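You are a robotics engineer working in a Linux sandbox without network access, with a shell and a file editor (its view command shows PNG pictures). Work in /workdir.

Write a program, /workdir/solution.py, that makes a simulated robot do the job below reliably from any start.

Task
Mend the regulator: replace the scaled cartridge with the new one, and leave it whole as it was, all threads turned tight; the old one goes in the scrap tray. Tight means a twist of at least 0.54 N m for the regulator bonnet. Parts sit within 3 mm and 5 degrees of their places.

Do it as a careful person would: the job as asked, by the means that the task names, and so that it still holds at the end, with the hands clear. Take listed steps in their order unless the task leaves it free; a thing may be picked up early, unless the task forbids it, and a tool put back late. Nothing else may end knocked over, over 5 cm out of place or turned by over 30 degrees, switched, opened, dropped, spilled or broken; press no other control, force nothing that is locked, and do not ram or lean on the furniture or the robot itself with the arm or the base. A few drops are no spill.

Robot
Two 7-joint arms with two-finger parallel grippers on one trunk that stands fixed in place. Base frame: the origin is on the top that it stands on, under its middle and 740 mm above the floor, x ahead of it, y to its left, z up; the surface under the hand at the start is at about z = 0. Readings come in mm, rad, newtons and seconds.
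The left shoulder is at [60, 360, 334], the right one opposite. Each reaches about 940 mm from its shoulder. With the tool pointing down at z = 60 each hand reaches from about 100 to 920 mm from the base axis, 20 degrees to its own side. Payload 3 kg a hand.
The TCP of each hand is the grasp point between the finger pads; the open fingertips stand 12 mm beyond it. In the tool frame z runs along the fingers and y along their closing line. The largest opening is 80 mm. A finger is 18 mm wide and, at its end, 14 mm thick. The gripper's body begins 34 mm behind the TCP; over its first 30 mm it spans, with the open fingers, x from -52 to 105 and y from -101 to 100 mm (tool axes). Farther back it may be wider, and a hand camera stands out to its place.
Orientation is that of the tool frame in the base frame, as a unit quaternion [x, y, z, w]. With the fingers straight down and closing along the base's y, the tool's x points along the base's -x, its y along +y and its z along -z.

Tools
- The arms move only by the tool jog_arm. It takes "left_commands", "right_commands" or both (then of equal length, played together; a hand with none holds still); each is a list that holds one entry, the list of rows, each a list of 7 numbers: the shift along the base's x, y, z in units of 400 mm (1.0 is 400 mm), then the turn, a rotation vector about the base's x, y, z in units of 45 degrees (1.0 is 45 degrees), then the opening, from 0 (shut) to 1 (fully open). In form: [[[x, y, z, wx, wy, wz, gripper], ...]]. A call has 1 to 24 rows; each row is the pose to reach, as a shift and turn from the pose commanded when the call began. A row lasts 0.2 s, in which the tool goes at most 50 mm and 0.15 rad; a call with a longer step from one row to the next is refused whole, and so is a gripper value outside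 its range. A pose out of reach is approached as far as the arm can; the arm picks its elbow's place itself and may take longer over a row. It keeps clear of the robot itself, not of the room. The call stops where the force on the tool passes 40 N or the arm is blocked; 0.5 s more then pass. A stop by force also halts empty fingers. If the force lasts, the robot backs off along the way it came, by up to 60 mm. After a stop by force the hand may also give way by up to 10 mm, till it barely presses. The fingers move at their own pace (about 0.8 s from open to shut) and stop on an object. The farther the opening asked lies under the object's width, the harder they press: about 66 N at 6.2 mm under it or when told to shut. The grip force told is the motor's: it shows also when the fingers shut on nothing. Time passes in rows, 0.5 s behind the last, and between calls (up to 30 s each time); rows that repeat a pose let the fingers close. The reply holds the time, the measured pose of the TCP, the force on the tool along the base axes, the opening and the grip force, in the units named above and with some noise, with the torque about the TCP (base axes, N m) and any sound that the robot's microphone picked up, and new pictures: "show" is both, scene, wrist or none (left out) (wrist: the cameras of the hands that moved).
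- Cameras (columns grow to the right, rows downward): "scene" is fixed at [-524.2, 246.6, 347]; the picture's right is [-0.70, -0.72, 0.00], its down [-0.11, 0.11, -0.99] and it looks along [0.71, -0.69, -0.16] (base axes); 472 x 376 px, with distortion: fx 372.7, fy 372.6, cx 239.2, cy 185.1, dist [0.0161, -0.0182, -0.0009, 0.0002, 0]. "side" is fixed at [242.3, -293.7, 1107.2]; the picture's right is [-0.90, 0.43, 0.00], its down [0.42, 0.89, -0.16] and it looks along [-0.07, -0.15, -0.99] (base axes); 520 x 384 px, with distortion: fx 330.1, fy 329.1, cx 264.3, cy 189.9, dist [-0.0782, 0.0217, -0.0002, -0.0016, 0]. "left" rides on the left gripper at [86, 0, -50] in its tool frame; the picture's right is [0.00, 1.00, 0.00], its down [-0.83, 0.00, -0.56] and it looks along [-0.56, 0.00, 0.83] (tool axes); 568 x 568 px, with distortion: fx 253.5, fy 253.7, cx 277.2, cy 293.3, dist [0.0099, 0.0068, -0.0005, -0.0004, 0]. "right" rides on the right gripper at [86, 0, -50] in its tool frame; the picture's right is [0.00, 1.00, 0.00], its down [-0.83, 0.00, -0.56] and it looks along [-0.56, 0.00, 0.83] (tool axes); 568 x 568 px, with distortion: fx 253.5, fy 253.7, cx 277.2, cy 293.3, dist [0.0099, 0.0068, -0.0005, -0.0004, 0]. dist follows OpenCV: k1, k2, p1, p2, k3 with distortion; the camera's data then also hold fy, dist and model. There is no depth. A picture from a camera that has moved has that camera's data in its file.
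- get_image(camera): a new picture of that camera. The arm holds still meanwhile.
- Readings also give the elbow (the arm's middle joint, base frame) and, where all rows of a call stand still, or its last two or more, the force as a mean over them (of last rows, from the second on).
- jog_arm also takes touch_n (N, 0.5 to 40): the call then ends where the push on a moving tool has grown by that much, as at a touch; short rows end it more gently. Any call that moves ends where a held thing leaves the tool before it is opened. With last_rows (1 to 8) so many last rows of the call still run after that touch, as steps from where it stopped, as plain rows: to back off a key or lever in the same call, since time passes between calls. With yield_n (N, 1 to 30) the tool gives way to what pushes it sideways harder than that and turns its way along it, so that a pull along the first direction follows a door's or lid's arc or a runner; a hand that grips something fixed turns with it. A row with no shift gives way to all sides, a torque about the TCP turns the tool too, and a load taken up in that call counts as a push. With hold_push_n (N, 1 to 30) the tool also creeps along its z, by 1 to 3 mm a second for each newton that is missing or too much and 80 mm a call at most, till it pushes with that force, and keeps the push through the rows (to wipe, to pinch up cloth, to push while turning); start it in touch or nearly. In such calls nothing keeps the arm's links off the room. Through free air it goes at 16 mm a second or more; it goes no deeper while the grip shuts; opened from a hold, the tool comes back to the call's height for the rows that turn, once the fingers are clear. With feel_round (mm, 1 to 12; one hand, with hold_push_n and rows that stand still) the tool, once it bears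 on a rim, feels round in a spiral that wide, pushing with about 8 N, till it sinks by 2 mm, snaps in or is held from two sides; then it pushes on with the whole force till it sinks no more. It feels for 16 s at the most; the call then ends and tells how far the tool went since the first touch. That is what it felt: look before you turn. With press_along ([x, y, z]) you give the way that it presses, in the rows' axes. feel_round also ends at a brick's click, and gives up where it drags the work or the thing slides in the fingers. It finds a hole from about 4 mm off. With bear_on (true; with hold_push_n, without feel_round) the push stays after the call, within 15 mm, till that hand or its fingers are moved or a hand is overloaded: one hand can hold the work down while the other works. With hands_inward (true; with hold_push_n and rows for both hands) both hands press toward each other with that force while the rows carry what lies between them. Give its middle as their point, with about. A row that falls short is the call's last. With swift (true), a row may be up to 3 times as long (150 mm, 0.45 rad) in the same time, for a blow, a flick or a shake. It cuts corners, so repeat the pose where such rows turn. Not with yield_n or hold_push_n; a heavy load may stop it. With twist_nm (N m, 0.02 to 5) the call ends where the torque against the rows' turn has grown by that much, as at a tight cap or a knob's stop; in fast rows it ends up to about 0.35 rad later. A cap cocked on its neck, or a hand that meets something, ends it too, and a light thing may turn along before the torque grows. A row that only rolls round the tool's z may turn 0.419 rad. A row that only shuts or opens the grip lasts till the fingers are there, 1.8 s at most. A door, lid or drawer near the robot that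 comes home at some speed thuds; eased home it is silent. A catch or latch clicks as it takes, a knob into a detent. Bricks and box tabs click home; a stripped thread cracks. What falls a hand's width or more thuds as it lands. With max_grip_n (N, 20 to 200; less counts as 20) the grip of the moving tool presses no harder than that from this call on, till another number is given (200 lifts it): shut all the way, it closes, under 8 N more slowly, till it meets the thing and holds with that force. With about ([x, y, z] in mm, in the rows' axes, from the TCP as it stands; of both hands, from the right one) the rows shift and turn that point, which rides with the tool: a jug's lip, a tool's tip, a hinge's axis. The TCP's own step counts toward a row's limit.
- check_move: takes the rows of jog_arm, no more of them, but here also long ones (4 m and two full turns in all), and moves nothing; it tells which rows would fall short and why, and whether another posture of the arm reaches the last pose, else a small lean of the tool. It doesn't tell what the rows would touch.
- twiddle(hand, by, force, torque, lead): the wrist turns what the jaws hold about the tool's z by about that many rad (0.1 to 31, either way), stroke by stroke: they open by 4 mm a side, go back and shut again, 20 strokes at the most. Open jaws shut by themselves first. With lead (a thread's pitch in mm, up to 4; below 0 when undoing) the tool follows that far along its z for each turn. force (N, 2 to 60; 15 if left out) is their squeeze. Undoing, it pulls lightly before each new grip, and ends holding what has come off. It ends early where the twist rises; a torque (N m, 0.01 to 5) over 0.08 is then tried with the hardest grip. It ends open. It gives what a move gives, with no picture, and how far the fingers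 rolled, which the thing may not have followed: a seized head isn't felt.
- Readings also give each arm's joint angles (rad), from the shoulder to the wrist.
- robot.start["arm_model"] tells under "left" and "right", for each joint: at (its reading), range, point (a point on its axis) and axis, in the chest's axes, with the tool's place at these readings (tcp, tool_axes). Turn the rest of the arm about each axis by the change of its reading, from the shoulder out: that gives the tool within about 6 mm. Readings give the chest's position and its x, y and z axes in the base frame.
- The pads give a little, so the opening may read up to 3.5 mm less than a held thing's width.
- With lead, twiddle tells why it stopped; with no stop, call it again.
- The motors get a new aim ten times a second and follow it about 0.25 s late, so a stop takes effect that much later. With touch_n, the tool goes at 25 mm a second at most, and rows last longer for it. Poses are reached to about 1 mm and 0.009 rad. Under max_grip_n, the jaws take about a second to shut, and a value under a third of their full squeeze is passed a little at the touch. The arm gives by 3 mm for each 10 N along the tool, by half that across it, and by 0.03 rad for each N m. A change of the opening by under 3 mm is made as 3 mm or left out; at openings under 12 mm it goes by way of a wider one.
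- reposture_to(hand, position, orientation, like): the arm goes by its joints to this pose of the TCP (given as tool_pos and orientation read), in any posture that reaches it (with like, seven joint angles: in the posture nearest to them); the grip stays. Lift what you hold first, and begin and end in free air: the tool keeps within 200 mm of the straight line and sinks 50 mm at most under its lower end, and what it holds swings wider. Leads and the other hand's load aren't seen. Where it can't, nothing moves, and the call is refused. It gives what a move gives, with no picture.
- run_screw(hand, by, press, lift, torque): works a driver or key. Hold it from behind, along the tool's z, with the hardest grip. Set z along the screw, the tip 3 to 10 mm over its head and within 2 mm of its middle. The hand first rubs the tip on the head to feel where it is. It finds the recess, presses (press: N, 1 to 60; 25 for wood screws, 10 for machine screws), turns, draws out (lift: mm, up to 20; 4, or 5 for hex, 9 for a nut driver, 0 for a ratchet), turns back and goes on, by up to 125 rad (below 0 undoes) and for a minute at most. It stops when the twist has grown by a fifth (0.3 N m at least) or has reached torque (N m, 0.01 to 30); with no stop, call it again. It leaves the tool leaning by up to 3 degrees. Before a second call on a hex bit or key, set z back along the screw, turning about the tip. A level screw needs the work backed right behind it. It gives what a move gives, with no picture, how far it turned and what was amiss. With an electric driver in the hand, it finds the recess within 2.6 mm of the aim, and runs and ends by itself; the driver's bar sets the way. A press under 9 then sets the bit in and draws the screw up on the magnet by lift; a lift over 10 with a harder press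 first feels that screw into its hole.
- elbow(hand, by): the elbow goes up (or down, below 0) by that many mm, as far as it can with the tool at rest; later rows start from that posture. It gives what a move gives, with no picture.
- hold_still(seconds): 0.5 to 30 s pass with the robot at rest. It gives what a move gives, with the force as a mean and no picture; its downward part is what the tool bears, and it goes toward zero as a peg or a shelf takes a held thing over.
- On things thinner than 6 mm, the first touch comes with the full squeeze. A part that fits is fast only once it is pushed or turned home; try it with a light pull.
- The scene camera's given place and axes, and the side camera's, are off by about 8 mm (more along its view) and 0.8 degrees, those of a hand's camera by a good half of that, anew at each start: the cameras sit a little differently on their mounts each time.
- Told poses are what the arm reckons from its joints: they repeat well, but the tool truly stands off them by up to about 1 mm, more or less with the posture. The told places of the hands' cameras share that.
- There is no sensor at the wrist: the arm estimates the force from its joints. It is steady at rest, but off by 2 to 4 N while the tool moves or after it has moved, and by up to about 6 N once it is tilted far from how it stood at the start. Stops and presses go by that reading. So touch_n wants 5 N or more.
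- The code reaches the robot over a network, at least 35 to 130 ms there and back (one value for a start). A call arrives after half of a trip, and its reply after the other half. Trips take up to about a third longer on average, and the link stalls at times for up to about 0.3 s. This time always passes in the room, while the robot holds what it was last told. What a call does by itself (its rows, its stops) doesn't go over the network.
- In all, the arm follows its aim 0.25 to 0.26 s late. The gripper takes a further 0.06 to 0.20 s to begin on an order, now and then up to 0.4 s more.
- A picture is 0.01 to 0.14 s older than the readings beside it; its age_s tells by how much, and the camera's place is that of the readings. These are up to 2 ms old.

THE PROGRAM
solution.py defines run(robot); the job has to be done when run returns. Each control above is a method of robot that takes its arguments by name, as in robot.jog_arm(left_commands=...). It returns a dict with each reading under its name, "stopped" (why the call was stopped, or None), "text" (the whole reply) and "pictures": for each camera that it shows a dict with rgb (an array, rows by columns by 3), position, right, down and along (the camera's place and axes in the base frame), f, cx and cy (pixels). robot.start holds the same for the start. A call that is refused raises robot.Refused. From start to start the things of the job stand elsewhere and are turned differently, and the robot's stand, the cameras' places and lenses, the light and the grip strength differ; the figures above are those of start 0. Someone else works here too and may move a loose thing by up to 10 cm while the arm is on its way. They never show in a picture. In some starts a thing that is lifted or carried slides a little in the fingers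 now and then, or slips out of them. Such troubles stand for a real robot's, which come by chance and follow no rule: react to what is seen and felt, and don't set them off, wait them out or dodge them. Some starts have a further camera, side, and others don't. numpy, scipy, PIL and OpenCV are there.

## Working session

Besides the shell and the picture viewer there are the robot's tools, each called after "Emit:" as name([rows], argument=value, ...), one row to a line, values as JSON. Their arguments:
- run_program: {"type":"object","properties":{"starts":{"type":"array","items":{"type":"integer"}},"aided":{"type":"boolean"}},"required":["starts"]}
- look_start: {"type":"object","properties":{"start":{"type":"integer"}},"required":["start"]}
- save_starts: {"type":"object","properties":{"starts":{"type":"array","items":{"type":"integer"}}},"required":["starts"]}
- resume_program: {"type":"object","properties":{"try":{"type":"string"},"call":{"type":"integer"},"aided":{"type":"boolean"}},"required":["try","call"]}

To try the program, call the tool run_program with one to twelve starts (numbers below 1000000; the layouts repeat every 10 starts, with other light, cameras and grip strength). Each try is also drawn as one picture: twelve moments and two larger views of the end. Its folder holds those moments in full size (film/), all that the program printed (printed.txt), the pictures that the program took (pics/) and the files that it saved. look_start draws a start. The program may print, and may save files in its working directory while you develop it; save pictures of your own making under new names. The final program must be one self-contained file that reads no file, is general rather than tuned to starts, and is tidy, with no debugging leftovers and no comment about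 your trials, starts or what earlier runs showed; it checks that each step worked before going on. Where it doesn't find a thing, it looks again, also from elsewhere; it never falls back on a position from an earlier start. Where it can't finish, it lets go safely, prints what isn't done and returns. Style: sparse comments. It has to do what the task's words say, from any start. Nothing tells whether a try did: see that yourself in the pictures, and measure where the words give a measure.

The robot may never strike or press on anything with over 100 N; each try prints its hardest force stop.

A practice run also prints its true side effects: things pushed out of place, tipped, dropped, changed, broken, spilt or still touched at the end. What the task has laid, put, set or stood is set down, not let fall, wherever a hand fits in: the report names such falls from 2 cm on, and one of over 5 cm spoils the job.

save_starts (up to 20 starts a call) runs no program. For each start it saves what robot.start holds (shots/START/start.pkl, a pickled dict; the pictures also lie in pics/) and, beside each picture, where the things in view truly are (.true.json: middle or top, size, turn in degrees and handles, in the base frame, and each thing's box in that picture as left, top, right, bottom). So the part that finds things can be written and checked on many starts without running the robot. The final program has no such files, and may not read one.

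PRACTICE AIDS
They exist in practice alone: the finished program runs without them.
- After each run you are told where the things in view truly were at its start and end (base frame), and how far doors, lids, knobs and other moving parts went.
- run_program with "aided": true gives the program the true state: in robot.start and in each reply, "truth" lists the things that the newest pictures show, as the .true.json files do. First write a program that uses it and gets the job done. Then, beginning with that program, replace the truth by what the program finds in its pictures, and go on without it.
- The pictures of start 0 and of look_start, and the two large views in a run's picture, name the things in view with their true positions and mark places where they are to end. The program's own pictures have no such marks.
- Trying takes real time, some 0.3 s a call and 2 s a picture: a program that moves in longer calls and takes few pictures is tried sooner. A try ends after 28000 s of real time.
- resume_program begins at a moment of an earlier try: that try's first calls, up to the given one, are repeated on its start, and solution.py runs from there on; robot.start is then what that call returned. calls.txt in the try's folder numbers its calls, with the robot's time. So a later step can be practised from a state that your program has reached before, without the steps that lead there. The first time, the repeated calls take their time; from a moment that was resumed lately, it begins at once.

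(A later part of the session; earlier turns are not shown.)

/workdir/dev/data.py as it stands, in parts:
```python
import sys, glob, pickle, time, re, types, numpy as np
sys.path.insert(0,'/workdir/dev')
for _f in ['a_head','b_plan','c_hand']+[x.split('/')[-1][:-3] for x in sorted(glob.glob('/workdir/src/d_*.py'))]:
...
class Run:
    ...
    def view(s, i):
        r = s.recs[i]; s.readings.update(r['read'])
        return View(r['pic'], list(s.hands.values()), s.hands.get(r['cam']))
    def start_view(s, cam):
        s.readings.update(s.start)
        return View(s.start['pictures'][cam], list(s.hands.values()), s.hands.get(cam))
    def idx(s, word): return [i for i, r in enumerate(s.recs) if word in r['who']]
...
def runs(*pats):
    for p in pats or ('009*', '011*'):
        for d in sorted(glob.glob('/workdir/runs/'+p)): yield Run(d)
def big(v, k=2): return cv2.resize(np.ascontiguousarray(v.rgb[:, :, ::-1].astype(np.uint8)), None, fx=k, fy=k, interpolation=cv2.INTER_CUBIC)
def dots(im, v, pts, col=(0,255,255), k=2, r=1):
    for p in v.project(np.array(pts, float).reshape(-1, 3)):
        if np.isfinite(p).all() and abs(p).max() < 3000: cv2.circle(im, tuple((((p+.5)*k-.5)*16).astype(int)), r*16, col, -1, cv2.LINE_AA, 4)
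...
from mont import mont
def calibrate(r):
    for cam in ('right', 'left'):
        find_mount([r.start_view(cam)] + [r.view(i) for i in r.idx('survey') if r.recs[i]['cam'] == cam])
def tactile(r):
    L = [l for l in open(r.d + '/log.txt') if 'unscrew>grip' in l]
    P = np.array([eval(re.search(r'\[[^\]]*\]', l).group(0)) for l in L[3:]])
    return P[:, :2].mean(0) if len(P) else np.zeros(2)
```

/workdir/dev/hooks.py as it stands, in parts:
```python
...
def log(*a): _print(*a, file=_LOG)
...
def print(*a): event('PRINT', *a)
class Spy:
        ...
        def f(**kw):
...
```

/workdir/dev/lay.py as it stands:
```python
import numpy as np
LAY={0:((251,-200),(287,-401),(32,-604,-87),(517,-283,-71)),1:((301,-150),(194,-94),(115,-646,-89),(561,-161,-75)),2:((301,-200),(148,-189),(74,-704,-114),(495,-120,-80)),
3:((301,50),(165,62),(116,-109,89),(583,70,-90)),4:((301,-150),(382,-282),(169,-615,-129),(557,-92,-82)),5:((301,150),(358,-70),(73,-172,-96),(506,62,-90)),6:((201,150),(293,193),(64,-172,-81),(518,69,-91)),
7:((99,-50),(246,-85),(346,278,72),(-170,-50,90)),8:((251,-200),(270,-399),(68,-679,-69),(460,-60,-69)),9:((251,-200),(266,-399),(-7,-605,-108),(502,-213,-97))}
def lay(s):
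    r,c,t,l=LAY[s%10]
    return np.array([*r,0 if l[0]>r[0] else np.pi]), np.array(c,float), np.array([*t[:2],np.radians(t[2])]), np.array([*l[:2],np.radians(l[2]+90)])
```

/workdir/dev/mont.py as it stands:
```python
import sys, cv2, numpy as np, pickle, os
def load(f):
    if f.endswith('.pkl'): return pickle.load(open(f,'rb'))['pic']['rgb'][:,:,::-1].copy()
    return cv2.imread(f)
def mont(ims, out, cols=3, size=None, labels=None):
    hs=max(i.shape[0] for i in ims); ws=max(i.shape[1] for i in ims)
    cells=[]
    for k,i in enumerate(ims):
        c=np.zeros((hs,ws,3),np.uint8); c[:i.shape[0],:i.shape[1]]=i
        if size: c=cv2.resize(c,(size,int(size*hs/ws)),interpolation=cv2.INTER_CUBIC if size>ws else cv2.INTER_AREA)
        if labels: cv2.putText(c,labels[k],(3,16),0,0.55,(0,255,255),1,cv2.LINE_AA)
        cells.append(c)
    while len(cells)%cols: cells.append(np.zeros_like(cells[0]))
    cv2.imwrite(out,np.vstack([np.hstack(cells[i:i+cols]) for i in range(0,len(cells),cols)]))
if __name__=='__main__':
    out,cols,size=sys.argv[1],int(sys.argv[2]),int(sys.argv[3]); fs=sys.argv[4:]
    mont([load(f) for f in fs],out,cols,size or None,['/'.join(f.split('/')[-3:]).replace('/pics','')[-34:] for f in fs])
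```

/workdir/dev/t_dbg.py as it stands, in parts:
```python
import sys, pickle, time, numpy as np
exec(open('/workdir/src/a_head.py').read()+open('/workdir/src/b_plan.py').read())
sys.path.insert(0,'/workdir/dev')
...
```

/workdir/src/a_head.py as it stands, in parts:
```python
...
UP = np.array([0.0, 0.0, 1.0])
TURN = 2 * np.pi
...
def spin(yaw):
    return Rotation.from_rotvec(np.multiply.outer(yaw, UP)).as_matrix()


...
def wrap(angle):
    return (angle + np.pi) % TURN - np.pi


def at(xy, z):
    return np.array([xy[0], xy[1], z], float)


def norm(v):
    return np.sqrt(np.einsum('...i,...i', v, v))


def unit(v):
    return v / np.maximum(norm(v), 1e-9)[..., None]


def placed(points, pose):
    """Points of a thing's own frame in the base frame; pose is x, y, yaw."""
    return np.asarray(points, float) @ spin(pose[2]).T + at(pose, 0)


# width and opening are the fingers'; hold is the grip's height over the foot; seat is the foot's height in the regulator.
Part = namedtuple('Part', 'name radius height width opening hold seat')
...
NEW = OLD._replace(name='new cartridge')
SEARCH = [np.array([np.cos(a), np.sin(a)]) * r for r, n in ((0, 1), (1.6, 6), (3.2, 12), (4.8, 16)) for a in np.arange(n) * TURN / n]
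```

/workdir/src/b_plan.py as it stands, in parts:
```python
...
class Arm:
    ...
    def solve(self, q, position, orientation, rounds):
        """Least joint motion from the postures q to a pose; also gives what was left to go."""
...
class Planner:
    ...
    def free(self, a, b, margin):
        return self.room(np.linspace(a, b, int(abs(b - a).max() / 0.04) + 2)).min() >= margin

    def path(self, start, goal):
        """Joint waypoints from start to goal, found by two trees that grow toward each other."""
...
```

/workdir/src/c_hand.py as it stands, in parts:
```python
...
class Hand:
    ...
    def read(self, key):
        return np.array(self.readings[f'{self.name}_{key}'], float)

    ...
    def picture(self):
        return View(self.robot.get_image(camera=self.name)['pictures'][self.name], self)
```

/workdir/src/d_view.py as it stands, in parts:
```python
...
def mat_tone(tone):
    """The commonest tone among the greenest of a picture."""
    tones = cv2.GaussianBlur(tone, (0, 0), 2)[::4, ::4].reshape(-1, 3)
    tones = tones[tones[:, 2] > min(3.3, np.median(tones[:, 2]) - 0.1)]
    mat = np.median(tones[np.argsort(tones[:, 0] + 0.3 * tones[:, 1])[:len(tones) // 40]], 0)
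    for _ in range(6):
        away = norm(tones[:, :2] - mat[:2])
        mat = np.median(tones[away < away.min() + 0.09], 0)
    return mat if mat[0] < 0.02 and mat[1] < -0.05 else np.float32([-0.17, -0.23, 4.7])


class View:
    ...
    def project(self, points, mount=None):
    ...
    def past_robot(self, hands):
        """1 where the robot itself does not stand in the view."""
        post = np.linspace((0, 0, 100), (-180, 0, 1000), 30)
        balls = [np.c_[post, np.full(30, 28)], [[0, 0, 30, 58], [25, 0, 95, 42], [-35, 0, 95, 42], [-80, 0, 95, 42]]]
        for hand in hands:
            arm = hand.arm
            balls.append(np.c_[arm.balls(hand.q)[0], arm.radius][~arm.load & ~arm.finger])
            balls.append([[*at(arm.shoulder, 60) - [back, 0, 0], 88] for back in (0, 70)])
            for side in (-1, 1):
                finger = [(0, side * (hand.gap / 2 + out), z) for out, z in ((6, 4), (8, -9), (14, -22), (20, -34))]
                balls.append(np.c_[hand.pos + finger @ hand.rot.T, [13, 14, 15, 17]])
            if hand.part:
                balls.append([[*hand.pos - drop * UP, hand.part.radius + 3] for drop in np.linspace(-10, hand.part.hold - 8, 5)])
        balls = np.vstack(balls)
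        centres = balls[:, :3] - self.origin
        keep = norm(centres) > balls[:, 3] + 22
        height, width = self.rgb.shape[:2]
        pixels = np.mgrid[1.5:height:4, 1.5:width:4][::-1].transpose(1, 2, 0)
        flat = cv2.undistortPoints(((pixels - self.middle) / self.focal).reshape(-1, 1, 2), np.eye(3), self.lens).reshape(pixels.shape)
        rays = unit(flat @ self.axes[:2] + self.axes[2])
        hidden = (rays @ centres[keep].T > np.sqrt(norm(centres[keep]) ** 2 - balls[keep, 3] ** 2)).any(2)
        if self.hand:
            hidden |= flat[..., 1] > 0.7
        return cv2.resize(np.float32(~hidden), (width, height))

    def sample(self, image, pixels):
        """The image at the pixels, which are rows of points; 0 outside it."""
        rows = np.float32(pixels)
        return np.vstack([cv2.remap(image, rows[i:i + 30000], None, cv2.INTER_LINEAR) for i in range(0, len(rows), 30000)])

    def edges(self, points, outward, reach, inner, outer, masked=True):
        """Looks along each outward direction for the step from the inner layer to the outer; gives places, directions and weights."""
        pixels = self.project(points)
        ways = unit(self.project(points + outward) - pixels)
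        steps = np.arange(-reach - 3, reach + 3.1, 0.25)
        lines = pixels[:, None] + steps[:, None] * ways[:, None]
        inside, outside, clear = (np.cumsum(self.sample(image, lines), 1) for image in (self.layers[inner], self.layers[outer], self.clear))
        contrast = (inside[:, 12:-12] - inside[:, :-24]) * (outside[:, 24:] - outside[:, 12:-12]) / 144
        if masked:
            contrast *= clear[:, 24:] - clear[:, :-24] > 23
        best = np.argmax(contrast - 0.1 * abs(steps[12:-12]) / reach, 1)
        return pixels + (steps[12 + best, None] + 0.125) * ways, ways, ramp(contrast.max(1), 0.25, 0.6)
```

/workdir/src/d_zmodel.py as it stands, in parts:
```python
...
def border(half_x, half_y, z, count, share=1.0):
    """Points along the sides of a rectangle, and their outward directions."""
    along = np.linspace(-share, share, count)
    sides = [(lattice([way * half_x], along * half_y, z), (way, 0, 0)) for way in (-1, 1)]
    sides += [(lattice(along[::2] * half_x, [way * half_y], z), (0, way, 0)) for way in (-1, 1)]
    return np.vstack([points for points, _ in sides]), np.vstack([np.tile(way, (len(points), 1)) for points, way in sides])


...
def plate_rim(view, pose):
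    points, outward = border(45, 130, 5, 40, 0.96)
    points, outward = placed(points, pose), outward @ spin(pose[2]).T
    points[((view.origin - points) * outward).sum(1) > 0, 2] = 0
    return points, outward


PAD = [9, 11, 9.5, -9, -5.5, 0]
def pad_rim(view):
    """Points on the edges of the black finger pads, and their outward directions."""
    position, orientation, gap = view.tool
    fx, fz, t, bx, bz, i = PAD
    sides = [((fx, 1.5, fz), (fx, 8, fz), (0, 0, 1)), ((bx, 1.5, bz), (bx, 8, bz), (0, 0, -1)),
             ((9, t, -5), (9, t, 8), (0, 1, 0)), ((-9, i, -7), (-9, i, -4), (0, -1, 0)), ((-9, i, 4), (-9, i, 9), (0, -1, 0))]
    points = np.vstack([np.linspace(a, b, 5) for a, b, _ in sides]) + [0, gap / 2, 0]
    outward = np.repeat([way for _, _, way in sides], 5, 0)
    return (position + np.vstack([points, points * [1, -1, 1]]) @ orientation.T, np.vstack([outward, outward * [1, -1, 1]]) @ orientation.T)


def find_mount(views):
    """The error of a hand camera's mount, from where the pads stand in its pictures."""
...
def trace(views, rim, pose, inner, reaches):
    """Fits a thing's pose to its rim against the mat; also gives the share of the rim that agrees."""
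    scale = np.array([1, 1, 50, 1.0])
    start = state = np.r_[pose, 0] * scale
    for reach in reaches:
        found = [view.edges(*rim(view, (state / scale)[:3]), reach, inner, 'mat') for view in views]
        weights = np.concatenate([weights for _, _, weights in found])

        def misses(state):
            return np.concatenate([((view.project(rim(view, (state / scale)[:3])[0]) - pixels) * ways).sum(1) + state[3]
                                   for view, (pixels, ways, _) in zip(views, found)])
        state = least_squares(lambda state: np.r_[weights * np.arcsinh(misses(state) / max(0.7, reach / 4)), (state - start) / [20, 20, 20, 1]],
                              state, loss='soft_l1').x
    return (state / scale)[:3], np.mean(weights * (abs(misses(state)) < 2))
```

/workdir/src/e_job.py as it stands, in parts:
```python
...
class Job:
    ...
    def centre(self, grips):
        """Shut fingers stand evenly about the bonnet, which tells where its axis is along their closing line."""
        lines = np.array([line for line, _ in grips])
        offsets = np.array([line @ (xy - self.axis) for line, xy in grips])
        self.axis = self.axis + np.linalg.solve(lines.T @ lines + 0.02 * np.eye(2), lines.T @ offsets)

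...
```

```bash
cd /workdir; python3 - <<'E'
s=open('src/d_zmodel.py').read()
a=s.index("PAD = ["); b=s.index("    points = np.vstack([np.linspace(a, b, 5)")
s=s[:a]+'''PAD = [11, 9.5, 9.5, -5.5, 1, 1]
def pad_rim(view):
    """Points on the edges of the black finger pads, and their outward directions."""
    position, orientation, gap = view.tool
    fz, t, t2, bz, i, i2 = PAD
    sides = [((9, 2.5, fz), (9, 7.5, fz), (0, 0, 1)), ((-9, 2.5, bz), (-9, 7.5, bz), (0, 0, -1)),
             ((9, t, -3), (9, t, 8), (0, 1, 0)), ((5, t2, bz), (-6, t2, bz), (0, 1, 0)), ((-9, i, -4), (-9, i, -1), (0, -1, 0))]
'''+s[b:]
open('src/d_zmodel.py','w').write(s)
E
cat > /tmp/v2.py <<'E'
import sys; sys.path.insert(0,'/workdir/dev')
from data import *
import data, warnings; warnings.simplefilter('ignore')
S=[]
for r in runs('011*'):
    I=r.idx('calibrate'); cam=r.recs[I[0]]['cam']; h=r.hands[cam]
    V=[r.start_view(cam)]+[r.view(i) for i in r.idx('survey')+I[:3] if r.recs[i]['cam']==cam]
    find_mount(V); P=V[-3:]
    pose=trace(P,plate_rim,r.reg,'grey',(14,8,4))[0]
    S.append(dict(r=r,h=h,V=V,P=P,x=np.r_[h.mount,pose[:2],pose[2]*100,0],t=tactile(r)))
def res(s,x,pad):
    PAD[:]=pad; out=[]
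    for v,(px,w,wt) in zip(s['V'],s['fv']): out.append(0.5*wt*np.arcsinh(((v.project(pad_rim(v)[0],x[:6])-px)*w).sum(1)))
    for v,(px,w,wt) in zip(s['P'],s['fp']): out.append(0.5*wt*np.arcsinh(((v.project(plate_rim(v,x[6:9]/[1,1,100])[0],x[:6])-px)*w).sum(1)+x[9]))
    return np.r_[np.concatenate(out),x[:6]/[4,4,8,2,2,2],(x[6:8]-s['t'])/1]
pad=np.array(PAD,float)
for reach in (8,6,4,3,3,3):
    for s in S:
        PAD[:]=pad; s['h'].mount=s['x'][:6]
        s['fv']=[v.edges(*pad_rim(v),reach,'black','lit',False) for v in s['V']]
        s['fp']=[v.edges(*plate_rim(v,s['x'][6:9]/[1,1,100]),reach,'grey','mat') for v in s['P']]
    for it in range(2):
        J=[];R=[]
        for k,s in enumerate(S):
            z=np.r_[s['x'],pad]; f=lambda z: res(s,z[:10],z[10:]); r0=f(z)
            j=np.array([(f(z+1e-3*e)-r0)/1e-3 for e in np.eye(len(z))]).T
            w=(1+(r0/0.3)**2)**-.25; w[-8:]=1
            full=np.zeros((len(r0),10*len(S)+len(pad))); full[:,10*k:10*k+10]=j[:,:10]; full[:,-len(pad):]=j[:,10:]
            J.append(full*w[:,None]); R.append(r0*w)
        J=np.vstack(J); d=-np.linalg.solve(J.T@J+1e-3*np.eye(J.shape[1]),J.T@np.concatenate(R))
        for k,s in enumerate(S): s['x']=s['x']+d[10*k:10*k+10]
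        pad=pad+d[-len(pad):]
    print(reach,pad)
PAD[:]=pad; ims=[]
for s in S:
    s['h'].mount=s['x'][:6]
    m=np.array([np.where(wt>.5,((px-v.project(pad_rim(v)[0]))*w).sum(1),np.nan) for v,(px,w,wt) in zip(s['V'],s['fv'])])
    print(s['r'].n,s['x'][:6],s['x'][6:8]-s['t'],np.nanmedian(m.reshape(len(m),10,5),(0,2)))
    v=s['V'][-1]; im=big(v,4); dots(im,v,pad_rim(v)[0],k=4); ims.append(im[1400:1900,350:1900])
mont(ims[:8],'view/m1.png',2,950)
E
python3 /tmp/v2.py
```

```text
8 [ 9.92  9.18  9.22 -4.42  0.58  1.  ]
6 [ 9.34  9.03  8.81 -4.82  0.6   1.  ]
4 [ 9.27  8.85  8.73 -4.89  0.44  1.  ]
3 [ 9.26  8.82  8.68 -4.91  0.41  1.  ]
3 [ 9.26  8.82  8.65 -4.92  0.4   1.  ]
3 [ 9.27  8.82  8.65 -4.91  0.4   1.  ]
22 [-1.53 -4.19  3.21  1.39 -1.17  0.45] [1.54 0.58] [ 0.11  0.62 -0.11  0.17  0.36  0.15 -0.15  0.11 -0.35 -0.12]
23 [ 3.75  5.78  2.38 -1.7  -0.68  0.47] [-0.59  1.35] [ 0.12  0.12  0.36 -0.11  0.14 -0.13 -0.63  0.12 -0.09 -0.13]
24 [ 0.5  -4.2   1.42  3.34 -1.34  0.11] [ 1.25 -0.67] [-0.37 -0.13 -0.37 -0.08 -0.51 -0.12 -0.14 -0.39  0.15 -0.12]
25 [-5.89 -1.28 -2.38  1.27 -1.37 -0.29] [-1.54  1.37] [ 0.14  0.11 -0.12  0.16  0.12  0.13 -0.52  0.13 -0.34  0.12]
26 [ 2.58 -4.7   6.95 -0.12 -0.5  -0.4 ] [-1.41 -0.04] [ 0.38  0.38 -0.13  0.16  0.12  0.08  0.91 -0.32  0.97  0.58]
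27 [-0.95 -2.67 -4.91 -2.65 -2.35  1.97] [-0.76  1.18] [-0.13  1.12 -0.12  0.28  0.62  0.85 -0.11  0.63 -0.09  0.37]
28 [ 0.56 -3.22 -2.86  1.16 -2.32 -0.13] [ 1.14 -0.19] [-0.13  0.12 -0.26 -0.35 -0.37 -0.14 -0.37 -0.12 -0.34 -0.38]
29 [ 1.62  2.26  4.37 -1.68  1.31  1.03] [-1.02 -1.02] [ 0.13  0.11  0.13 -0.08  0.11 -0.13 -0.13  0.13  0.16  0.12]
30 [ 3.61  1.91 -0.47 -0.1   1.57  0.58] [ 0.13 -0.91] [-0.23 -0.65  0.11 -0.35 -0.37 -0.37  0.1  -0.14  0.02 -0.37]
31 [-1.42  0.53 -0.92  0.58  2.62 -0.11] [-0.71 -1.33] [-0.37 -0.64 -0.13 -0.09 -0.88 -1.13 -0.13 -0.38 -0.1  -0.88]
33 [10.78  4.29 11.66  2.31  0.93  0.27] [ 0.75 -0.74] [ 0.15 -0.13  0.37 -0.59  0.12  0.04  0.31 -0.32  1.21  0.46]
37 [ 0.68  7.66  5.08 -2.76 -1.77  2.27] [-0.38  0.53] [-0.39  0.12 -0.    0.16 -0.01  0.11 -0.63  0.36 -0.61 -0.24]
```

View /workdir/view/m1.png

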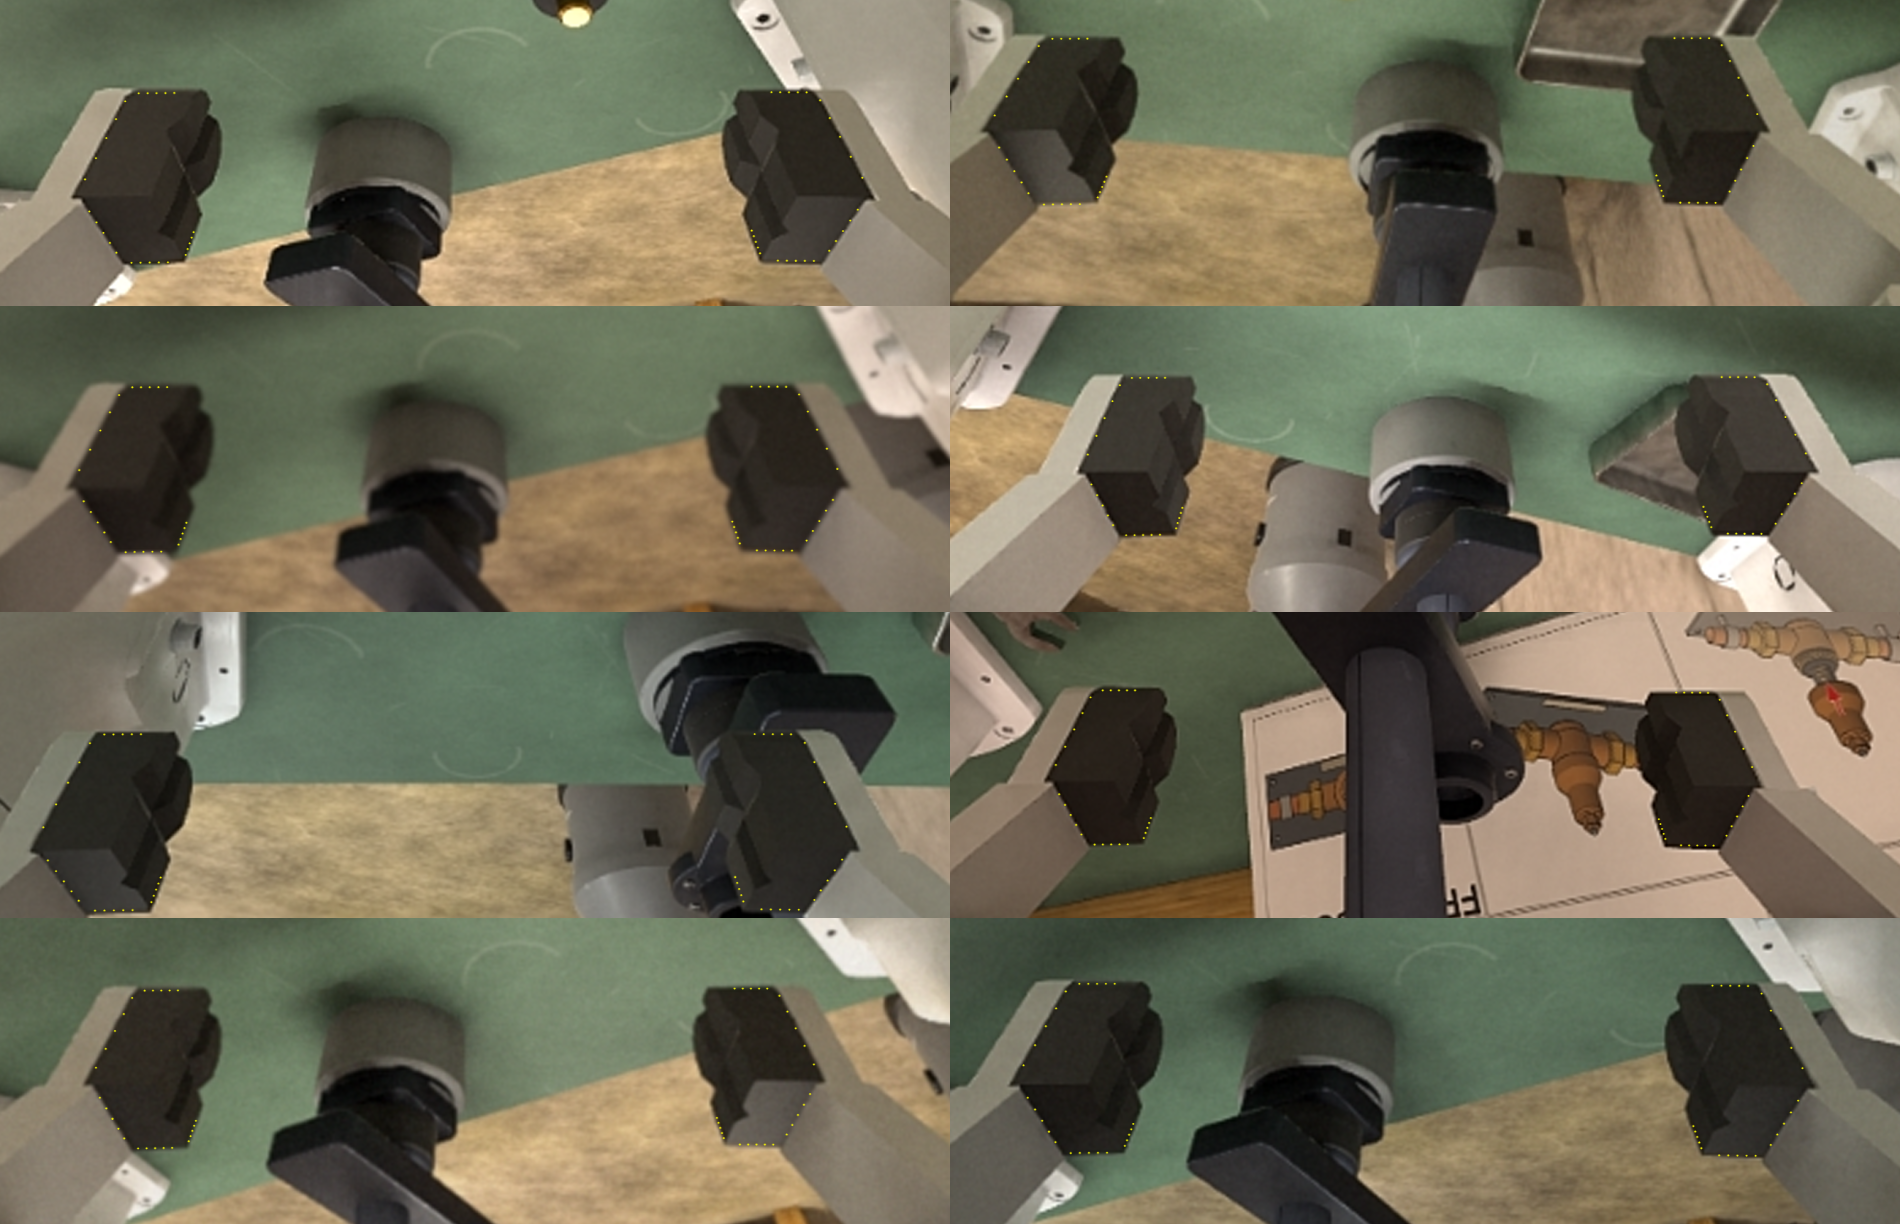

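```bash
cd /workdir; grep -h -E "MOVED|SLID|left the tool" runs/01[01]*/log.txt | cut -c1-200; python3 - <<'E'
import pickle,glob
for d in ('011_start25','011_start24','011_start29'):
    fs=sorted(glob.glob(f'/workdir/runs/{d}/p*.pkl'))
    r=pickle.load(open(fs[-1],'rb'))
    if d=='011_start25':
        for k,t in r['seen'].items(): print(d,{a:b for a,b in t.items() if a not in('near','n')})
E
ls runs/011_start25 runs/011_start25/film | head -50
```

```text
!! 159 MOVED regulator bonnet [142.0, -149.0, 41.0] [ 110. -231.   41.] 0
!! 132 fit_new>visit>travel stopped (right hand): the held thing left the tool; the commanded pose is now the measured one
!! 121 MOVED new cartridge [270.0, -399.0, 28.0] [ 330. -379.   28.] 0
!! 122 MOVED new cartridge [330.0, -379.0, 28.0] [ 352. -372.   28.] 0
!! 123 MOVED new cartridge [352.0, -372.0, 28.0] [ 364. -367.   28.] 0
!! 115 scrap_old>visit>travel SLID scaled cartridge [-6.86  1.16 25.26] [-7.49  0.37 27.4 ] t 2
!! 152 visit>travel>go SLID new cartridge [-11.74   0.43  25.7 ] [-13.43   1.69  24.79] t 29
!! 173 MOVED regulator bonnet [131.0, -120.0, 41.0] [ 120. -189.   41.] 0
!! 128 MOVED new cartridge [194.0, -94.0, 28.0] [196. -32.  28.] 0
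!! 129 MOVED new cartridge [196.0, -32.0, 28.0] [197. -19.  29.] 3
!! 130 MOVED new cartridge [197.0, -19.0, 29.0] [197.  -2.  28.] 0
!! 168 MOVED regulator spring [239.0, -230.0, 21.0] [ 216. -280.   21.] 0
011_start25 {'name': 'new cartridge', 'centre': [358.0, -70.0, 28.0], 'size': [40.0, 40.0, 56.0], 'yaw': 161.0, 'tilt': 0, 'foot_top_z': [0.0, 56.0]}
011_start25 {'name': 'regulator bonnet', 'centre': [141.0, 150.0, 41.0], 'size': [54.0, 54.0, 82.0], 'yaw': -117.0, 'tilt': 0, 'foot_top_z': [0.0, 82.0]}
011_start25 {'name': 'scrap tray', 'top': [73.0, -172.0, 4.0], 'size': [120.0, 90.0], 'yaw': -96.0}
011_start25 {'name': 'leaflet', 'centre': [506.0, 62.0, 133.0], 'size': [420.0, 193.0, 265.0], 'yaw': -90.0, 'tilt': 0, 'foot_top_z': [0.0, 265.0]}
011_start25 {'name': 'bonnet spanner', 'centre': [465.0, -234.0, 22.0], 'size': [213.0, 38.0, 10.0], 'yaw': -20.0, 'tilt': 2, 'foot_top_z': [17.0, 28.0], 'handles': [[465.0, -235.0, 22.0]]}
011_start25 {'name': 'tool rest', 'centre': [465.0, -234.0, 10.0], 'size': [102.0, 50.0, 20.0], 'yaw': -20.0, 'tilt': 0, 'foot_top_z': [0.0, 20.0]}
011_start25 {'name': 'regulator spring', 'centre': [180.0, 10.0, 21.0], 'size': [24.0, 24.0, 42.0], 'yaw': -179.0, 'tilt': 0, 'foot_top_z': [0.0, 42.0]}
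011_start25 {'name': 'scaled cartridge', 'centre': [75.0, -144.0, 32.0], 'size': [40.0, 40.0, 56.0], 'yaw': -61.0, 'tilt': 0, 'foot_top_z': [4.0, 60.0]}
runs/011_start25:
calls.txt
film
film.png
log.txt
p00.pkl
p01.pkl
p02.pkl
p03.pkl
p04.pkl
p05.pkl
p06.pkl
p07.pkl
p08.pkl
p09.pkl
p10.pkl
p11.pkl
p12.pkl
p13.pkl
p14.pkl
pics
printed.txt
solution.py

runs/011_start25/film:
00_0s.png
01_16s.png
02_36s.png
03_50s.png
04_70s.png
05_91s.png
06_110s.png
07_136s.png
08_165s.png
09_186s.png
10_219s.png
11_252s.png
```

```bash
cd /workdir; mv src/d_view.py src/d_1view.py; rm src/d_zmodel.py; python3 - <<'E'
s=open('src/a_head.py').read()
a=s.index("# width and opening"); b=s.index("SEARCH =")
s=s[:a]+'''# A part is round, with profile as (height, radius) pairs. The fingers take it at the height hold, where it has this width;
# seat is its foot's height in the regulator. A stance is the rise of its axis and the height of the held point over the bench.
Part = namedtuple('Part', 'name radius height width opening hold seat profile colour stances')
BONNET = Part('bonnet', 27, 82, 33.8, 54, 56, 65, ((0.5, 26.5), (16, 27), (61, 17), (76, 9.5), (82, 3.5)), 'brass',
              ((np.pi / 2, 56), (-0.21, 18)))
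SPRING = Part('spring', 12, 42, 24.3, 48, 33, 78, ((1, 12), (41, 12)), 'grey', ((np.pi / 2, 33), (0, 12)))
OLD = Part('old cartridge', 20, 56, 14.5, 44, 53.5, 38, ((0.5, 14), (37, 20), (40, 20), (55, 7.3)), 'thing',
           ((np.pi / 2, 53.5), (0.15, 22)))
NEW = OLD._replace(name='new cartridge', colour='grey')
Place = namedtuple('Place', 'xy yaw rise z')
'''+s[b:]
open('src/a_head.py','w').write(s)
E
cat > src/d_1view.py <<'E'


# Pictures

def ramp(value, zero, one):
    return np.clip((value - zero) / (one - zero), 0, 1).astype(np.float32)


def disc(radius):
    return cv2.getStructuringElement(cv2.MORPH_ELLIPSE, (2 * int(radius) + 1,) * 2)


def mat_tone(tone):
    """The commonest tone among the greenest of a picture."""
    tones = cv2.GaussianBlur(tone, (0, 0), 2)[::4, ::4].reshape(-1, 3)
    tones = tones[tones[:, 2] > min(3.3, np.median(tones[:, 2]) - 0.1)]
    mat = np.median(tones[np.argsort(tones[:, 0] + 0.3 * tones[:, 1])[:len(tones) // 40]], 0)
    for _ in range(6):
        away = norm(tones[:, :2] - mat[:2])
        mat = np.median(tones[away < away.min() + 0.09], 0)
    return mat if mat[0] < 0.02 and mat[1] < -0.05 else np.float32([-0.17, -0.23, 4.7])


class View:
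    """A hand camera's picture. Colours are judged against the green mat, which cancels light and colour cast."""

    def __init__(self, picture, hand, hands):
        self.hand, self.rgb = hand, np.float32(picture['rgb'])
        self.origin = np.array(picture['position'], float)
        self.axes = np.array([picture[key] for key in ('right', 'down', 'along')], float)
        self.focal = np.array([picture['f'], picture.get('fy', picture['f'])])
        self.middle = np.array([picture['cx'], picture['cy']])
        self.lens = np.array(picture.get('dist', np.zeros(5)), float)
        self.tool, self.gap = self.axes.T @ hand.camera_axes, hand.gap
        self.clear = self.past_robot(hands)
        red, green, blue = np.moveaxis(np.log(cv2.GaussianBlur(self.rgb, (0, 0), 0.7) + 4), 2, 0)
        tone = np.stack([red - green, blue - green, green], 2)
        red, blue, light = np.moveaxis(tone - mat_tone(tone), 2, 0)
        thing = np.maximum(ramp(np.hypot(red, blue), 0.07, 0.19), ramp(light, -1.2, -1.7))
        solid = cv2.morphologyEx(thing, cv2.MORPH_CLOSE, disc(1 + 2.5 * self.focal[0] / self.origin[2]))
        brass = thing * ramp(red - blue, 0.35, 0.65)
        black, white = ramp(light, -0.45, -1.0), thing * (1 - brass) * ramp(light, -0.15, 0.2)
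        self.layers = {'thing': solid, 'mat': 1 - solid, 'brass': brass, 'grey': solid * (1 - brass),
                       'black': black, 'lit': 1 - black, 'white': white, 'dull': 1 - white}

    def project(self, points, mount=None):
        """Pixels of points, with the error of the camera's mount taken out."""
        mount = self.hand.mount if mount is None else mount
        local = ((points - self.origin) @ self.axes.T - mount[:3]) @ Rotation.from_rotvec(mount[3:] / 300).as_matrix()
        x, y = np.clip(np.moveaxis(local[..., :2], -1, 0) / np.maximum(local[..., 2], 1e-3), -1.6, 1.6)
        k1, k2, p1, p2, k3 = self.lens
        r2 = x * x + y * y
        scale = 1 + r2 * (k1 + r2 * (k2 + r2 * k3))
        return np.stack([x * scale + 2 * p1 * x * y + p2 * (r2 + 2 * x * x),
                         y * scale + 2 * p2 * x * y + p1 * (r2 + 2 * y * y)], -1) * self.focal + self.middle

    def past_robot(self, hands):
        """1 where the robot itself does not stand in the view."""
        post = np.linspace((0, 0, 100), (-180, 0, 1000), 30)
        balls = [np.c_[post, np.full(30, 28)], [[0, 0, 30, 58], [25, 0, 95, 42], [-35, 0, 95, 42], [-80, 0, 95, 42]]]
        for hand in hands:
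            arm = hand.arm
            balls.append(np.c_[arm.balls(hand.q)[0], arm.radius][~arm.load & ~arm.finger])
            balls.append([[*at(arm.shoulder, 60) - [back, 0, 0], 88] for back in (0, 70)])
            for side in (-1, 1):
                finger = [(0, side * (hand.gap / 2 + out), z) for out, z in ((6, 4), (8, -9), (14, -22), (20, -34))]
                balls.append(np.c_[hand.pos + finger @ hand.rot.T, [13, 14, 15, 17]])
            if hand.part:
                balls.append([[*hand.pos - drop * UP, hand.part.radius + 3] for drop in np.linspace(-10, hand.part.hold - 8, 5)])
        balls = np.vstack(balls)
        centres = balls[:, :3] - self.origin
        keep = norm(centres) > balls[:, 3] + 22
        height, width = self.rgb.shape[:2]
        pixels = np.mgrid[1.5:height:4, 1.5:width:4][::-1].transpose(1, 2, 0)
        flat = cv2.undistortPoints(((pixels - self.middle) / self.focal).reshape(-1, 1, 2), np.eye(3), self.lens).reshape(pixels.shape)
        rays = unit(flat @ self.axes[:2] + self.axes[2])
        hidden = (rays @ centres[keep].T > np.sqrt(norm(centres[keep]) ** 2 - balls[keep, 3] ** 2)).any(2)
        return cv2.resize(np.float32(~hidden & (flat[..., 1] < 0.7)), (width, height))

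    def sample(self, image, pixels):
        """The image at the pixels, which are rows of points; 0 outside it."""
        rows = np.float32(pixels)
        return np.vstack([cv2.remap(image, rows[i:i + 30000], None, cv2.INTER_LINEAR) for i in range(0, len(rows), 30000)])

    def edges(self, points, outward, reach, inner, outer, masked=True):
        """Looks along each outward direction for the step from the inner layer to the outer; gives places, directions and weights."""
        pixels = self.project(points)
        ways = unit(self.project(points + outward) - pixels)
        steps = np.arange(-reach - 3, reach + 3.1, 0.25)
        lines = pixels[:, None] + steps[:, None] * ways[:, None]
        inside, outside, clear = (np.cumsum(self.sample(image, lines), 1) for image in (self.layers[inner], self.layers[outer], self.clear))
        contrast = (inside[:, 12:-12] - inside[:, :-24]) * (outside[:, 24:] - outside[:, 12:-12]) / 144
        if masked:
            contrast *= clear[:, 24:] - clear[:, :-24] > 23
        best = np.argmax(contrast - 0.1 * abs(steps[12:-12]) / reach, 1)
        return pixels + (steps[12 + best, None] + 0.125) * ways, ways, ramp(contrast.max(1), 0.25, 0.6)

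    def pads(self):
        """Points on the edges of the black finger pads, and their outward directions."""
        sides = [((9, 2.5, 9.3), (9, 7.5, 9.3), (0, 0, 1)), ((-9, 2.5, -4.9), (-9, 7.5, -4.9), (0, 0, -1)),
                 ((9, 8.8, -3), (9, 8.8, 8), (0, 1, 0)), ((5, 8.7, -4.9), (-6, 8.7, -4.9), (0, 1, 0)),
                 ((-9, 0.4, -4), (-9, 0.4, -1), (0, -1, 0))]
        points = np.vstack([np.linspace(a, b, 5) for a, b, _ in sides]) + [0, self.gap / 2, 0]
        outward = np.repeat([way for _, _, way in sides], 5, 0)
        points, outward = (np.vstack([half, half * [1, -1, 1]]) for half in (points, outward))
        return self.origin + (points - self.hand.camera_place) @ self.tool.T, outward @ self.tool.T


def find_mount(views):
    """Sets the error of a hand camera's mount from where the pads stand in its pictures."""
    def likeness(mount):
        return sum(way * view.sample(view.layers['lit'], view.project(points + 2 * way * outward, mount)[None]).sum()
                   for view, (points, outward) in zip(views, rims) for way in (-1, 1))
    rims, hand = [view.pads() for view in views], views[0].hand
    hand.mount = max((np.array([x, y, z, 0, 0, 0.]) for x in range(-16, 17, 2) for y in range(-16, 17, 2) for z in range(-24, 25, 6)), key=likeness)
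    for reach in (6, 4, 2):
        found = [view.edges(*rim, reach, 'black', 'lit', False) for view, rim in zip(views, rims)]

        def misses(mount):
            return np.concatenate([weights * np.arcsinh(((view.project(points, mount) - pixels) * ways).sum(1))
                                   for view, (points, _), (pixels, ways, weights) in zip(views, rims, found)])
        hand.mount = least_squares(lambda mount: np.r_[misses(mount) / len(views) ** 0.5, mount / [4, 4, 8, 1.2, 1.2, 1.5]],
                                   hand.mount, loss='soft_l1').x
E
cat > src/d_2things.py <<'E'


# What the things look like. A look gives, for a view and some poses, groups of points with the layer expected there.

def lattice(xs, ys, z):
    return np.array([(x, y, z) for x in xs for y in ys], float)


def border(half_x, half_y, z, count, share=0.9):
    """Points along the sides of a rectangle, and their outward directions."""
    along = np.linspace(-share, share, count)
    sides = [(lattice([way * half_x], along * half_y, z), (way, 0, 0)) for way in (-1, 1)]
    sides += [(lattice(along[::2] * half_x, [way * half_y], z), (0, way, 0)) for way in (-1, 1)]
    return np.vstack([points for points, _ in sides]), np.vstack([np.tile(way, (len(points), 1)) for points, way in sides])


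def rigid_look(*groups):
    def look(view, poses):
        return [(layer, points @ spin(poses[:, 2]).transpose(0, 2, 1) + (poses * [1, 1, 0])[:, None]) for layer, points in groups]
    return look


def on_leaflet(points):
    """Points of the leaflet's sloping face, given from its middle, upward and sideways."""
    return points[:, :1] * [0.451, 0, 0.892] + points * [0, 1, 0] + [-29, 0, 132.5]


REGULATOR_LOOK = rigid_look(('brass', np.vstack([lattice([0], (-80, -60, -35, 35, 60, 80), 48), [(0, 0, z) for z in (70, 100, 125)]])),
                            ('grey', lattice((-34, 34), (-120, -90, -60, 60, 90, 120), 5)), ('mat', border(56, 146, 3, 7)[0]))
TRAY_LOOK = rigid_look(('grey', border(42, 57, 20, 5)[0]), ('thing', lattice((-20, 20), (-30, 0, 30), 4)), ('mat', border(58, 73, 20, 5)[0]))
LEAFLET_LOOK = rigid_look(('white', on_leaflet(border(135, 197, 0, 7)[0])), ('dull', on_leaflet(border(162, 224, 0, 7)[0])),
                          ('mat', lattice([-112], np.linspace(-200, 200, 7), 0)))


def plate_rim(view, pose):
    points, outward = border(45, 130, 5, 40, 0.96)
    points, outward = placed(points, pose), outward @ spin(pose[2]).T
    points[((view.origin - points) * outward).sum(1) > 0, 2] = 0
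    return points, outward


def round_rim(part, stance, count):
    """The outermost points of a part as a view sees it, and their outward directions; a pose is that of its held point."""
    heights, radii = np.array(part.profile, float).T
    angles = np.arange(count)[:, None] * TURN / count

    def rim(view, poses):
        axis = (spin(poses[..., 2]) @ [np.cos(stance[0]), 0, np.sin(stance[0])])[..., None, :]
        foot = (poses * [1, 1, 0] + stance[1] * UP)[..., None, :] - part.hold * axis - view.origin
        ray = unit(foot + part.height / 2 * axis)
        side = unit(np.cross(ray, view.axes[1]))
        outward = np.cos(angles) * side + np.sin(angles) * np.cross(ray, side)
        radial = unit(outward - (outward * axis).sum(-1, keepdims=True) * axis)
        out, far = ((foot * way).sum(-1)[..., None] + (axis * way).sum(-1)[..., None] * heights + (radial * way).sum(-1)[..., None] * radii
                    for way in (outward, ray))
        ring = np.argmax(out / np.maximum(far, 1), -1)[..., None]
        return view.origin + foot + heights[ring] * axis + radii[ring] * radial, outward
    return rim


def round_look(part, stance):
    rim = round_rim(part, stance, 14)

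    def look(view, poses):
        points, outward = rim(view, poses)
        groups = [('thing', points - 2.5 * outward), (part.colour, points - 4 * outward), ('mat', points + 4 * outward)]
        if part is NEW:
            groups.append(('brass', (poses * [1, 1, 0] + stance[1] * UP)[:, None] + 3 * outward[:, ::4]))
        return groups
    return look


def match(views, look, poses):
    """How well the views together agree with a thing at each of the poses, from 0 to 1."""
    hits = seen = 0
    for view in views:
        groups = [(layer, view.project(points)) for layer, points in look(view, poses)]
        clear = [view.sample(view.clear, pixels) for _, pixels in groups]
        hits = hits + np.array([(view.sample(view.layers[layer], pixels) * free).mean(1) for (layer, pixels), free in zip(groups, clear)])
        seen = seen + np.array([free.mean(1) for free in clear])
    return (hits / (seen + 0.15 * np.maximum(1 - seen, 0) + 1e-6)).prod(0) * ramp(seen.mean(0), 0.3, 0.85)


def search(views, look, places, yaws):
    """The best score and pose among these places and yaws."""
    best = 0.0, np.zeros(3)
    for yaw in yaws if len(places) else ():
        poses = np.c_[places, np.full(len(places), yaw)]
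        scores = match(views, look, poses)
        best = max(best, (scores.max(), poses[scores.argmax()]), key=lambda found: found[0])
    return best


def grid(centre, reach, step):
    line = np.arange(-reach, reach + 0.1, step)
    return np.stack(np.meshgrid(line + centre[0], line + centre[1], indexing='ij'), -1)


def mat_map(views, places, z=0.0):
    """For a grid of places: how surely a view shows the bare mat there, and whether any view shows the place at all."""
    mat = seen = 0
    for view in views:
        pixels = view.project(np.dstack([places, np.full(places.shape[:2], z)]))
        mat = np.maximum(mat, view.sample(cv2.erode(view.layers['mat'] * view.clear, disc(1)), pixels))
        seen = np.maximum(seen, view.sample(view.clear, pixels))
    return mat > 0.6, seen > 0.5


def trace(views, rim, pose, inner, reaches):
    """Fits a thing's pose to its rim against the mat; also gives the share of the rim that agrees."""
    scale = np.array([1, 1, 50, 1.0])
    start = state = np.r_[pose, 0] * scale
    for reach in reaches:
        found = [view.edges(*rim(view, (state / scale)[:3]), reach, inner, 'mat') for view in views]
        weights = np.concatenate([weights for _, _, weights in found])

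        def misses(state):
            return np.concatenate([((view.project(rim(view, (state / scale)[:3])[0]) - pixels) * ways).sum(1) + state[3]
                                   for view, (pixels, ways, _) in zip(views, found)])
        state = least_squares(lambda state: np.r_[weights * np.arcsinh(misses(state) / max(0.7, reach / 4)), (state - start) / [20, 20, 20, 1]],
                              state, loss='soft_l1').x
    return (state / scale)[:3], np.mean(weights * (abs(misses(state)) < 2))
E
sed -i "s/View(r\['pic'\], list(s.hands.values()), s.hands.get(r\['cam'\]))/View(r['pic'], s.hands[r['cam']], list(s.hands.values()))/; s/View(s.start\['pictures'\]\[cam\], list(s.hands.values()), s.hands.get(cam))/View(s.start['pictures'][cam], s.hands[cam], list(s.hands.values()))/" dev/data.py
cat > /tmp/v4.py <<'E'
import sys; sys.path.insert(0,'/workdir/dev')
from data import *
ims=[]
for r in runs():
    calibrate(r); t=time.time()
    V=[r.start_view(c) for c in ('right','left')]+[r.view(i) for i in r.idx('survey')]
    G=grid((200,0),1000,8); mat,seen=mat_map(V,G)
    m=cv2.morphologyEx(np.uint8(mat),cv2.MORPH_OPEN,disc(2))
    n,lab,st,_=cv2.connectedComponentsWithStats(m); keep=np.isin(lab,np.nonzero(st[1:,4]>0.15*st[1:,4].max())[0]+1)
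    bench=cv2.fillConvexPoly(np.zeros_like(m),cv2.convexHull(cv2.findNonZero(np.uint8(keep))),1)>0
    cand=bench&seen&~mat
    depth=cv2.distanceTransform(np.uint8(~mat&bench),cv2.DIST_L2,3)*8
    out=[r.n,cand.sum()]
    for look,true,d,yaws in ((REGULATOR_LOOK,r.reg,25,np.arange(0,np.pi,np.pi/24)),(TRAY_LOOK,r.tray+[0,0,np.pi/2],25,np.arange(0,np.pi,np.pi/12)),(LEAFLET_LOOK,r.leaf,50,np.arange(0,TURN,np.pi/24))):
        t=time.time(); P=G[(depth>d)&seen]
        s,p=search(V,look,P,yaws); s2,p2=search(V,look,P[norm(P-p[:2])>80],yaws)
        out+=['|',len(P),'%.2f %.2f'%(s,s2),p[:2]-true[:2],'%.2f'%(wrap(2*(p[2]-true[2]))/2),'%.1fs'%((time.time()-t)/2)]
    print(*out)
    ims.append(np.dstack([cand*255,mat*160,bench*90]).astype(np.uint8))
mont(ims[:12],'view/m1.png',4,480)
E
python3 /tmp/v4.py
```

```text
0 2669 | 1233 0.76 0.22 [-3.  0.] 0.00 0.8s | 1233 0.87 0.58 [0. 4.] -0.05 0.4s | 581 0.59 0.47 [-5. 11.] -0.07 0.8s
22 2567 | 1243 0.71 0.17 [3. 0.] 0.00 0.8s | 1243 0.72 0.54 [-2.  8.] -0.10 0.3s | 569 0.50 0.46 [ 1. 16.] -0.04 0.8s
23 2630 | 1328 0.65 0.15 [-5. -2.] 0.00 0.9s | 1328 0.78 0.53 [-4. -3.] 0.02 0.4s | 704 0.61 0.42 [ 1. -6.] 0.00 1.0s
24 2809 | 1389 0.71 0.17 [ 3. -2.] 0.00 0.9s | 1389 0.90 0.55 [-1. -1.] -0.10 0.4s | 719 0.66 0.50 [ 3. -4.] -0.01 1.0s
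25 2595 | 1289 0.70 0.16 [-5.  2.] 0.00 0.9s | 1289 0.87 0.50 [-1. -4.] 0.10 0.4s | 641 0.47 0.44 [-2.  2.] 0.00 1.0s
26 2782 | 1317 0.63 0.12 [-1. -6.] 0.00 0.9s | 1317 0.83 0.54 [0. 4.] 0.10 0.4s | 628 0.63 0.46 [ 2. -5.] 0.02 0.9s
27 2937 | 1415 0.53 0.32 [-3.  2.] 0.00 0.9s | 1415 0.93 0.54 [-2.  2.] 0.05 0.4s | 670 0.84 0.62 [-38.  -6.] 0.00 0.9s
28 2802 | 1271 0.68 0.14 [-3.  0.] 0.00 0.8s | 1271 0.87 0.57 [-4.  7.] -0.10 0.4s | 574 0.57 0.41 [-4.  4.] 0.03 0.8s
29 2899 | 1507 0.75 0.18 [5. 0.] 0.00 1.0s | 1507 0.80 0.54 [-1.  5.] 0.05 0.4s | 883 0.70 0.47 [ 2. -3.] -0.01 1.3s
30 2543 | 1210 0.75 0.19 [-3.  0.] 0.00 0.8s | 1210 0.83 0.56 [0. 4.] -0.05 0.4s | 561 0.53 0.49 [3. 3.] -0.07 0.8s
31 2763 | 1327 0.73 0.22 [-5. -2.] 0.00 0.9s | 1327 0.88 0.58 [-3. -2.] -0.02 0.4s | 645 0.79 0.54 [-1.  1.] 0.00 0.9s
33 2796 | 1378 0.67 0.19 [ 3. -2.] 0.00 0.9s | 1378 0.75 0.48 [ 4. -3.] 0.02 0.4s | 735 0.68 0.48 [ 1. -6.] 0.00 1.1s
37 2861 | 1377 0.49 0.30 [-3.  2.] 0.00 0.8s | 1377 0.85 0.63 [-2.  2.] 0.05 0.4s | 692 0.76 0.52 [-38.   2.] 0.13 0.9s
```

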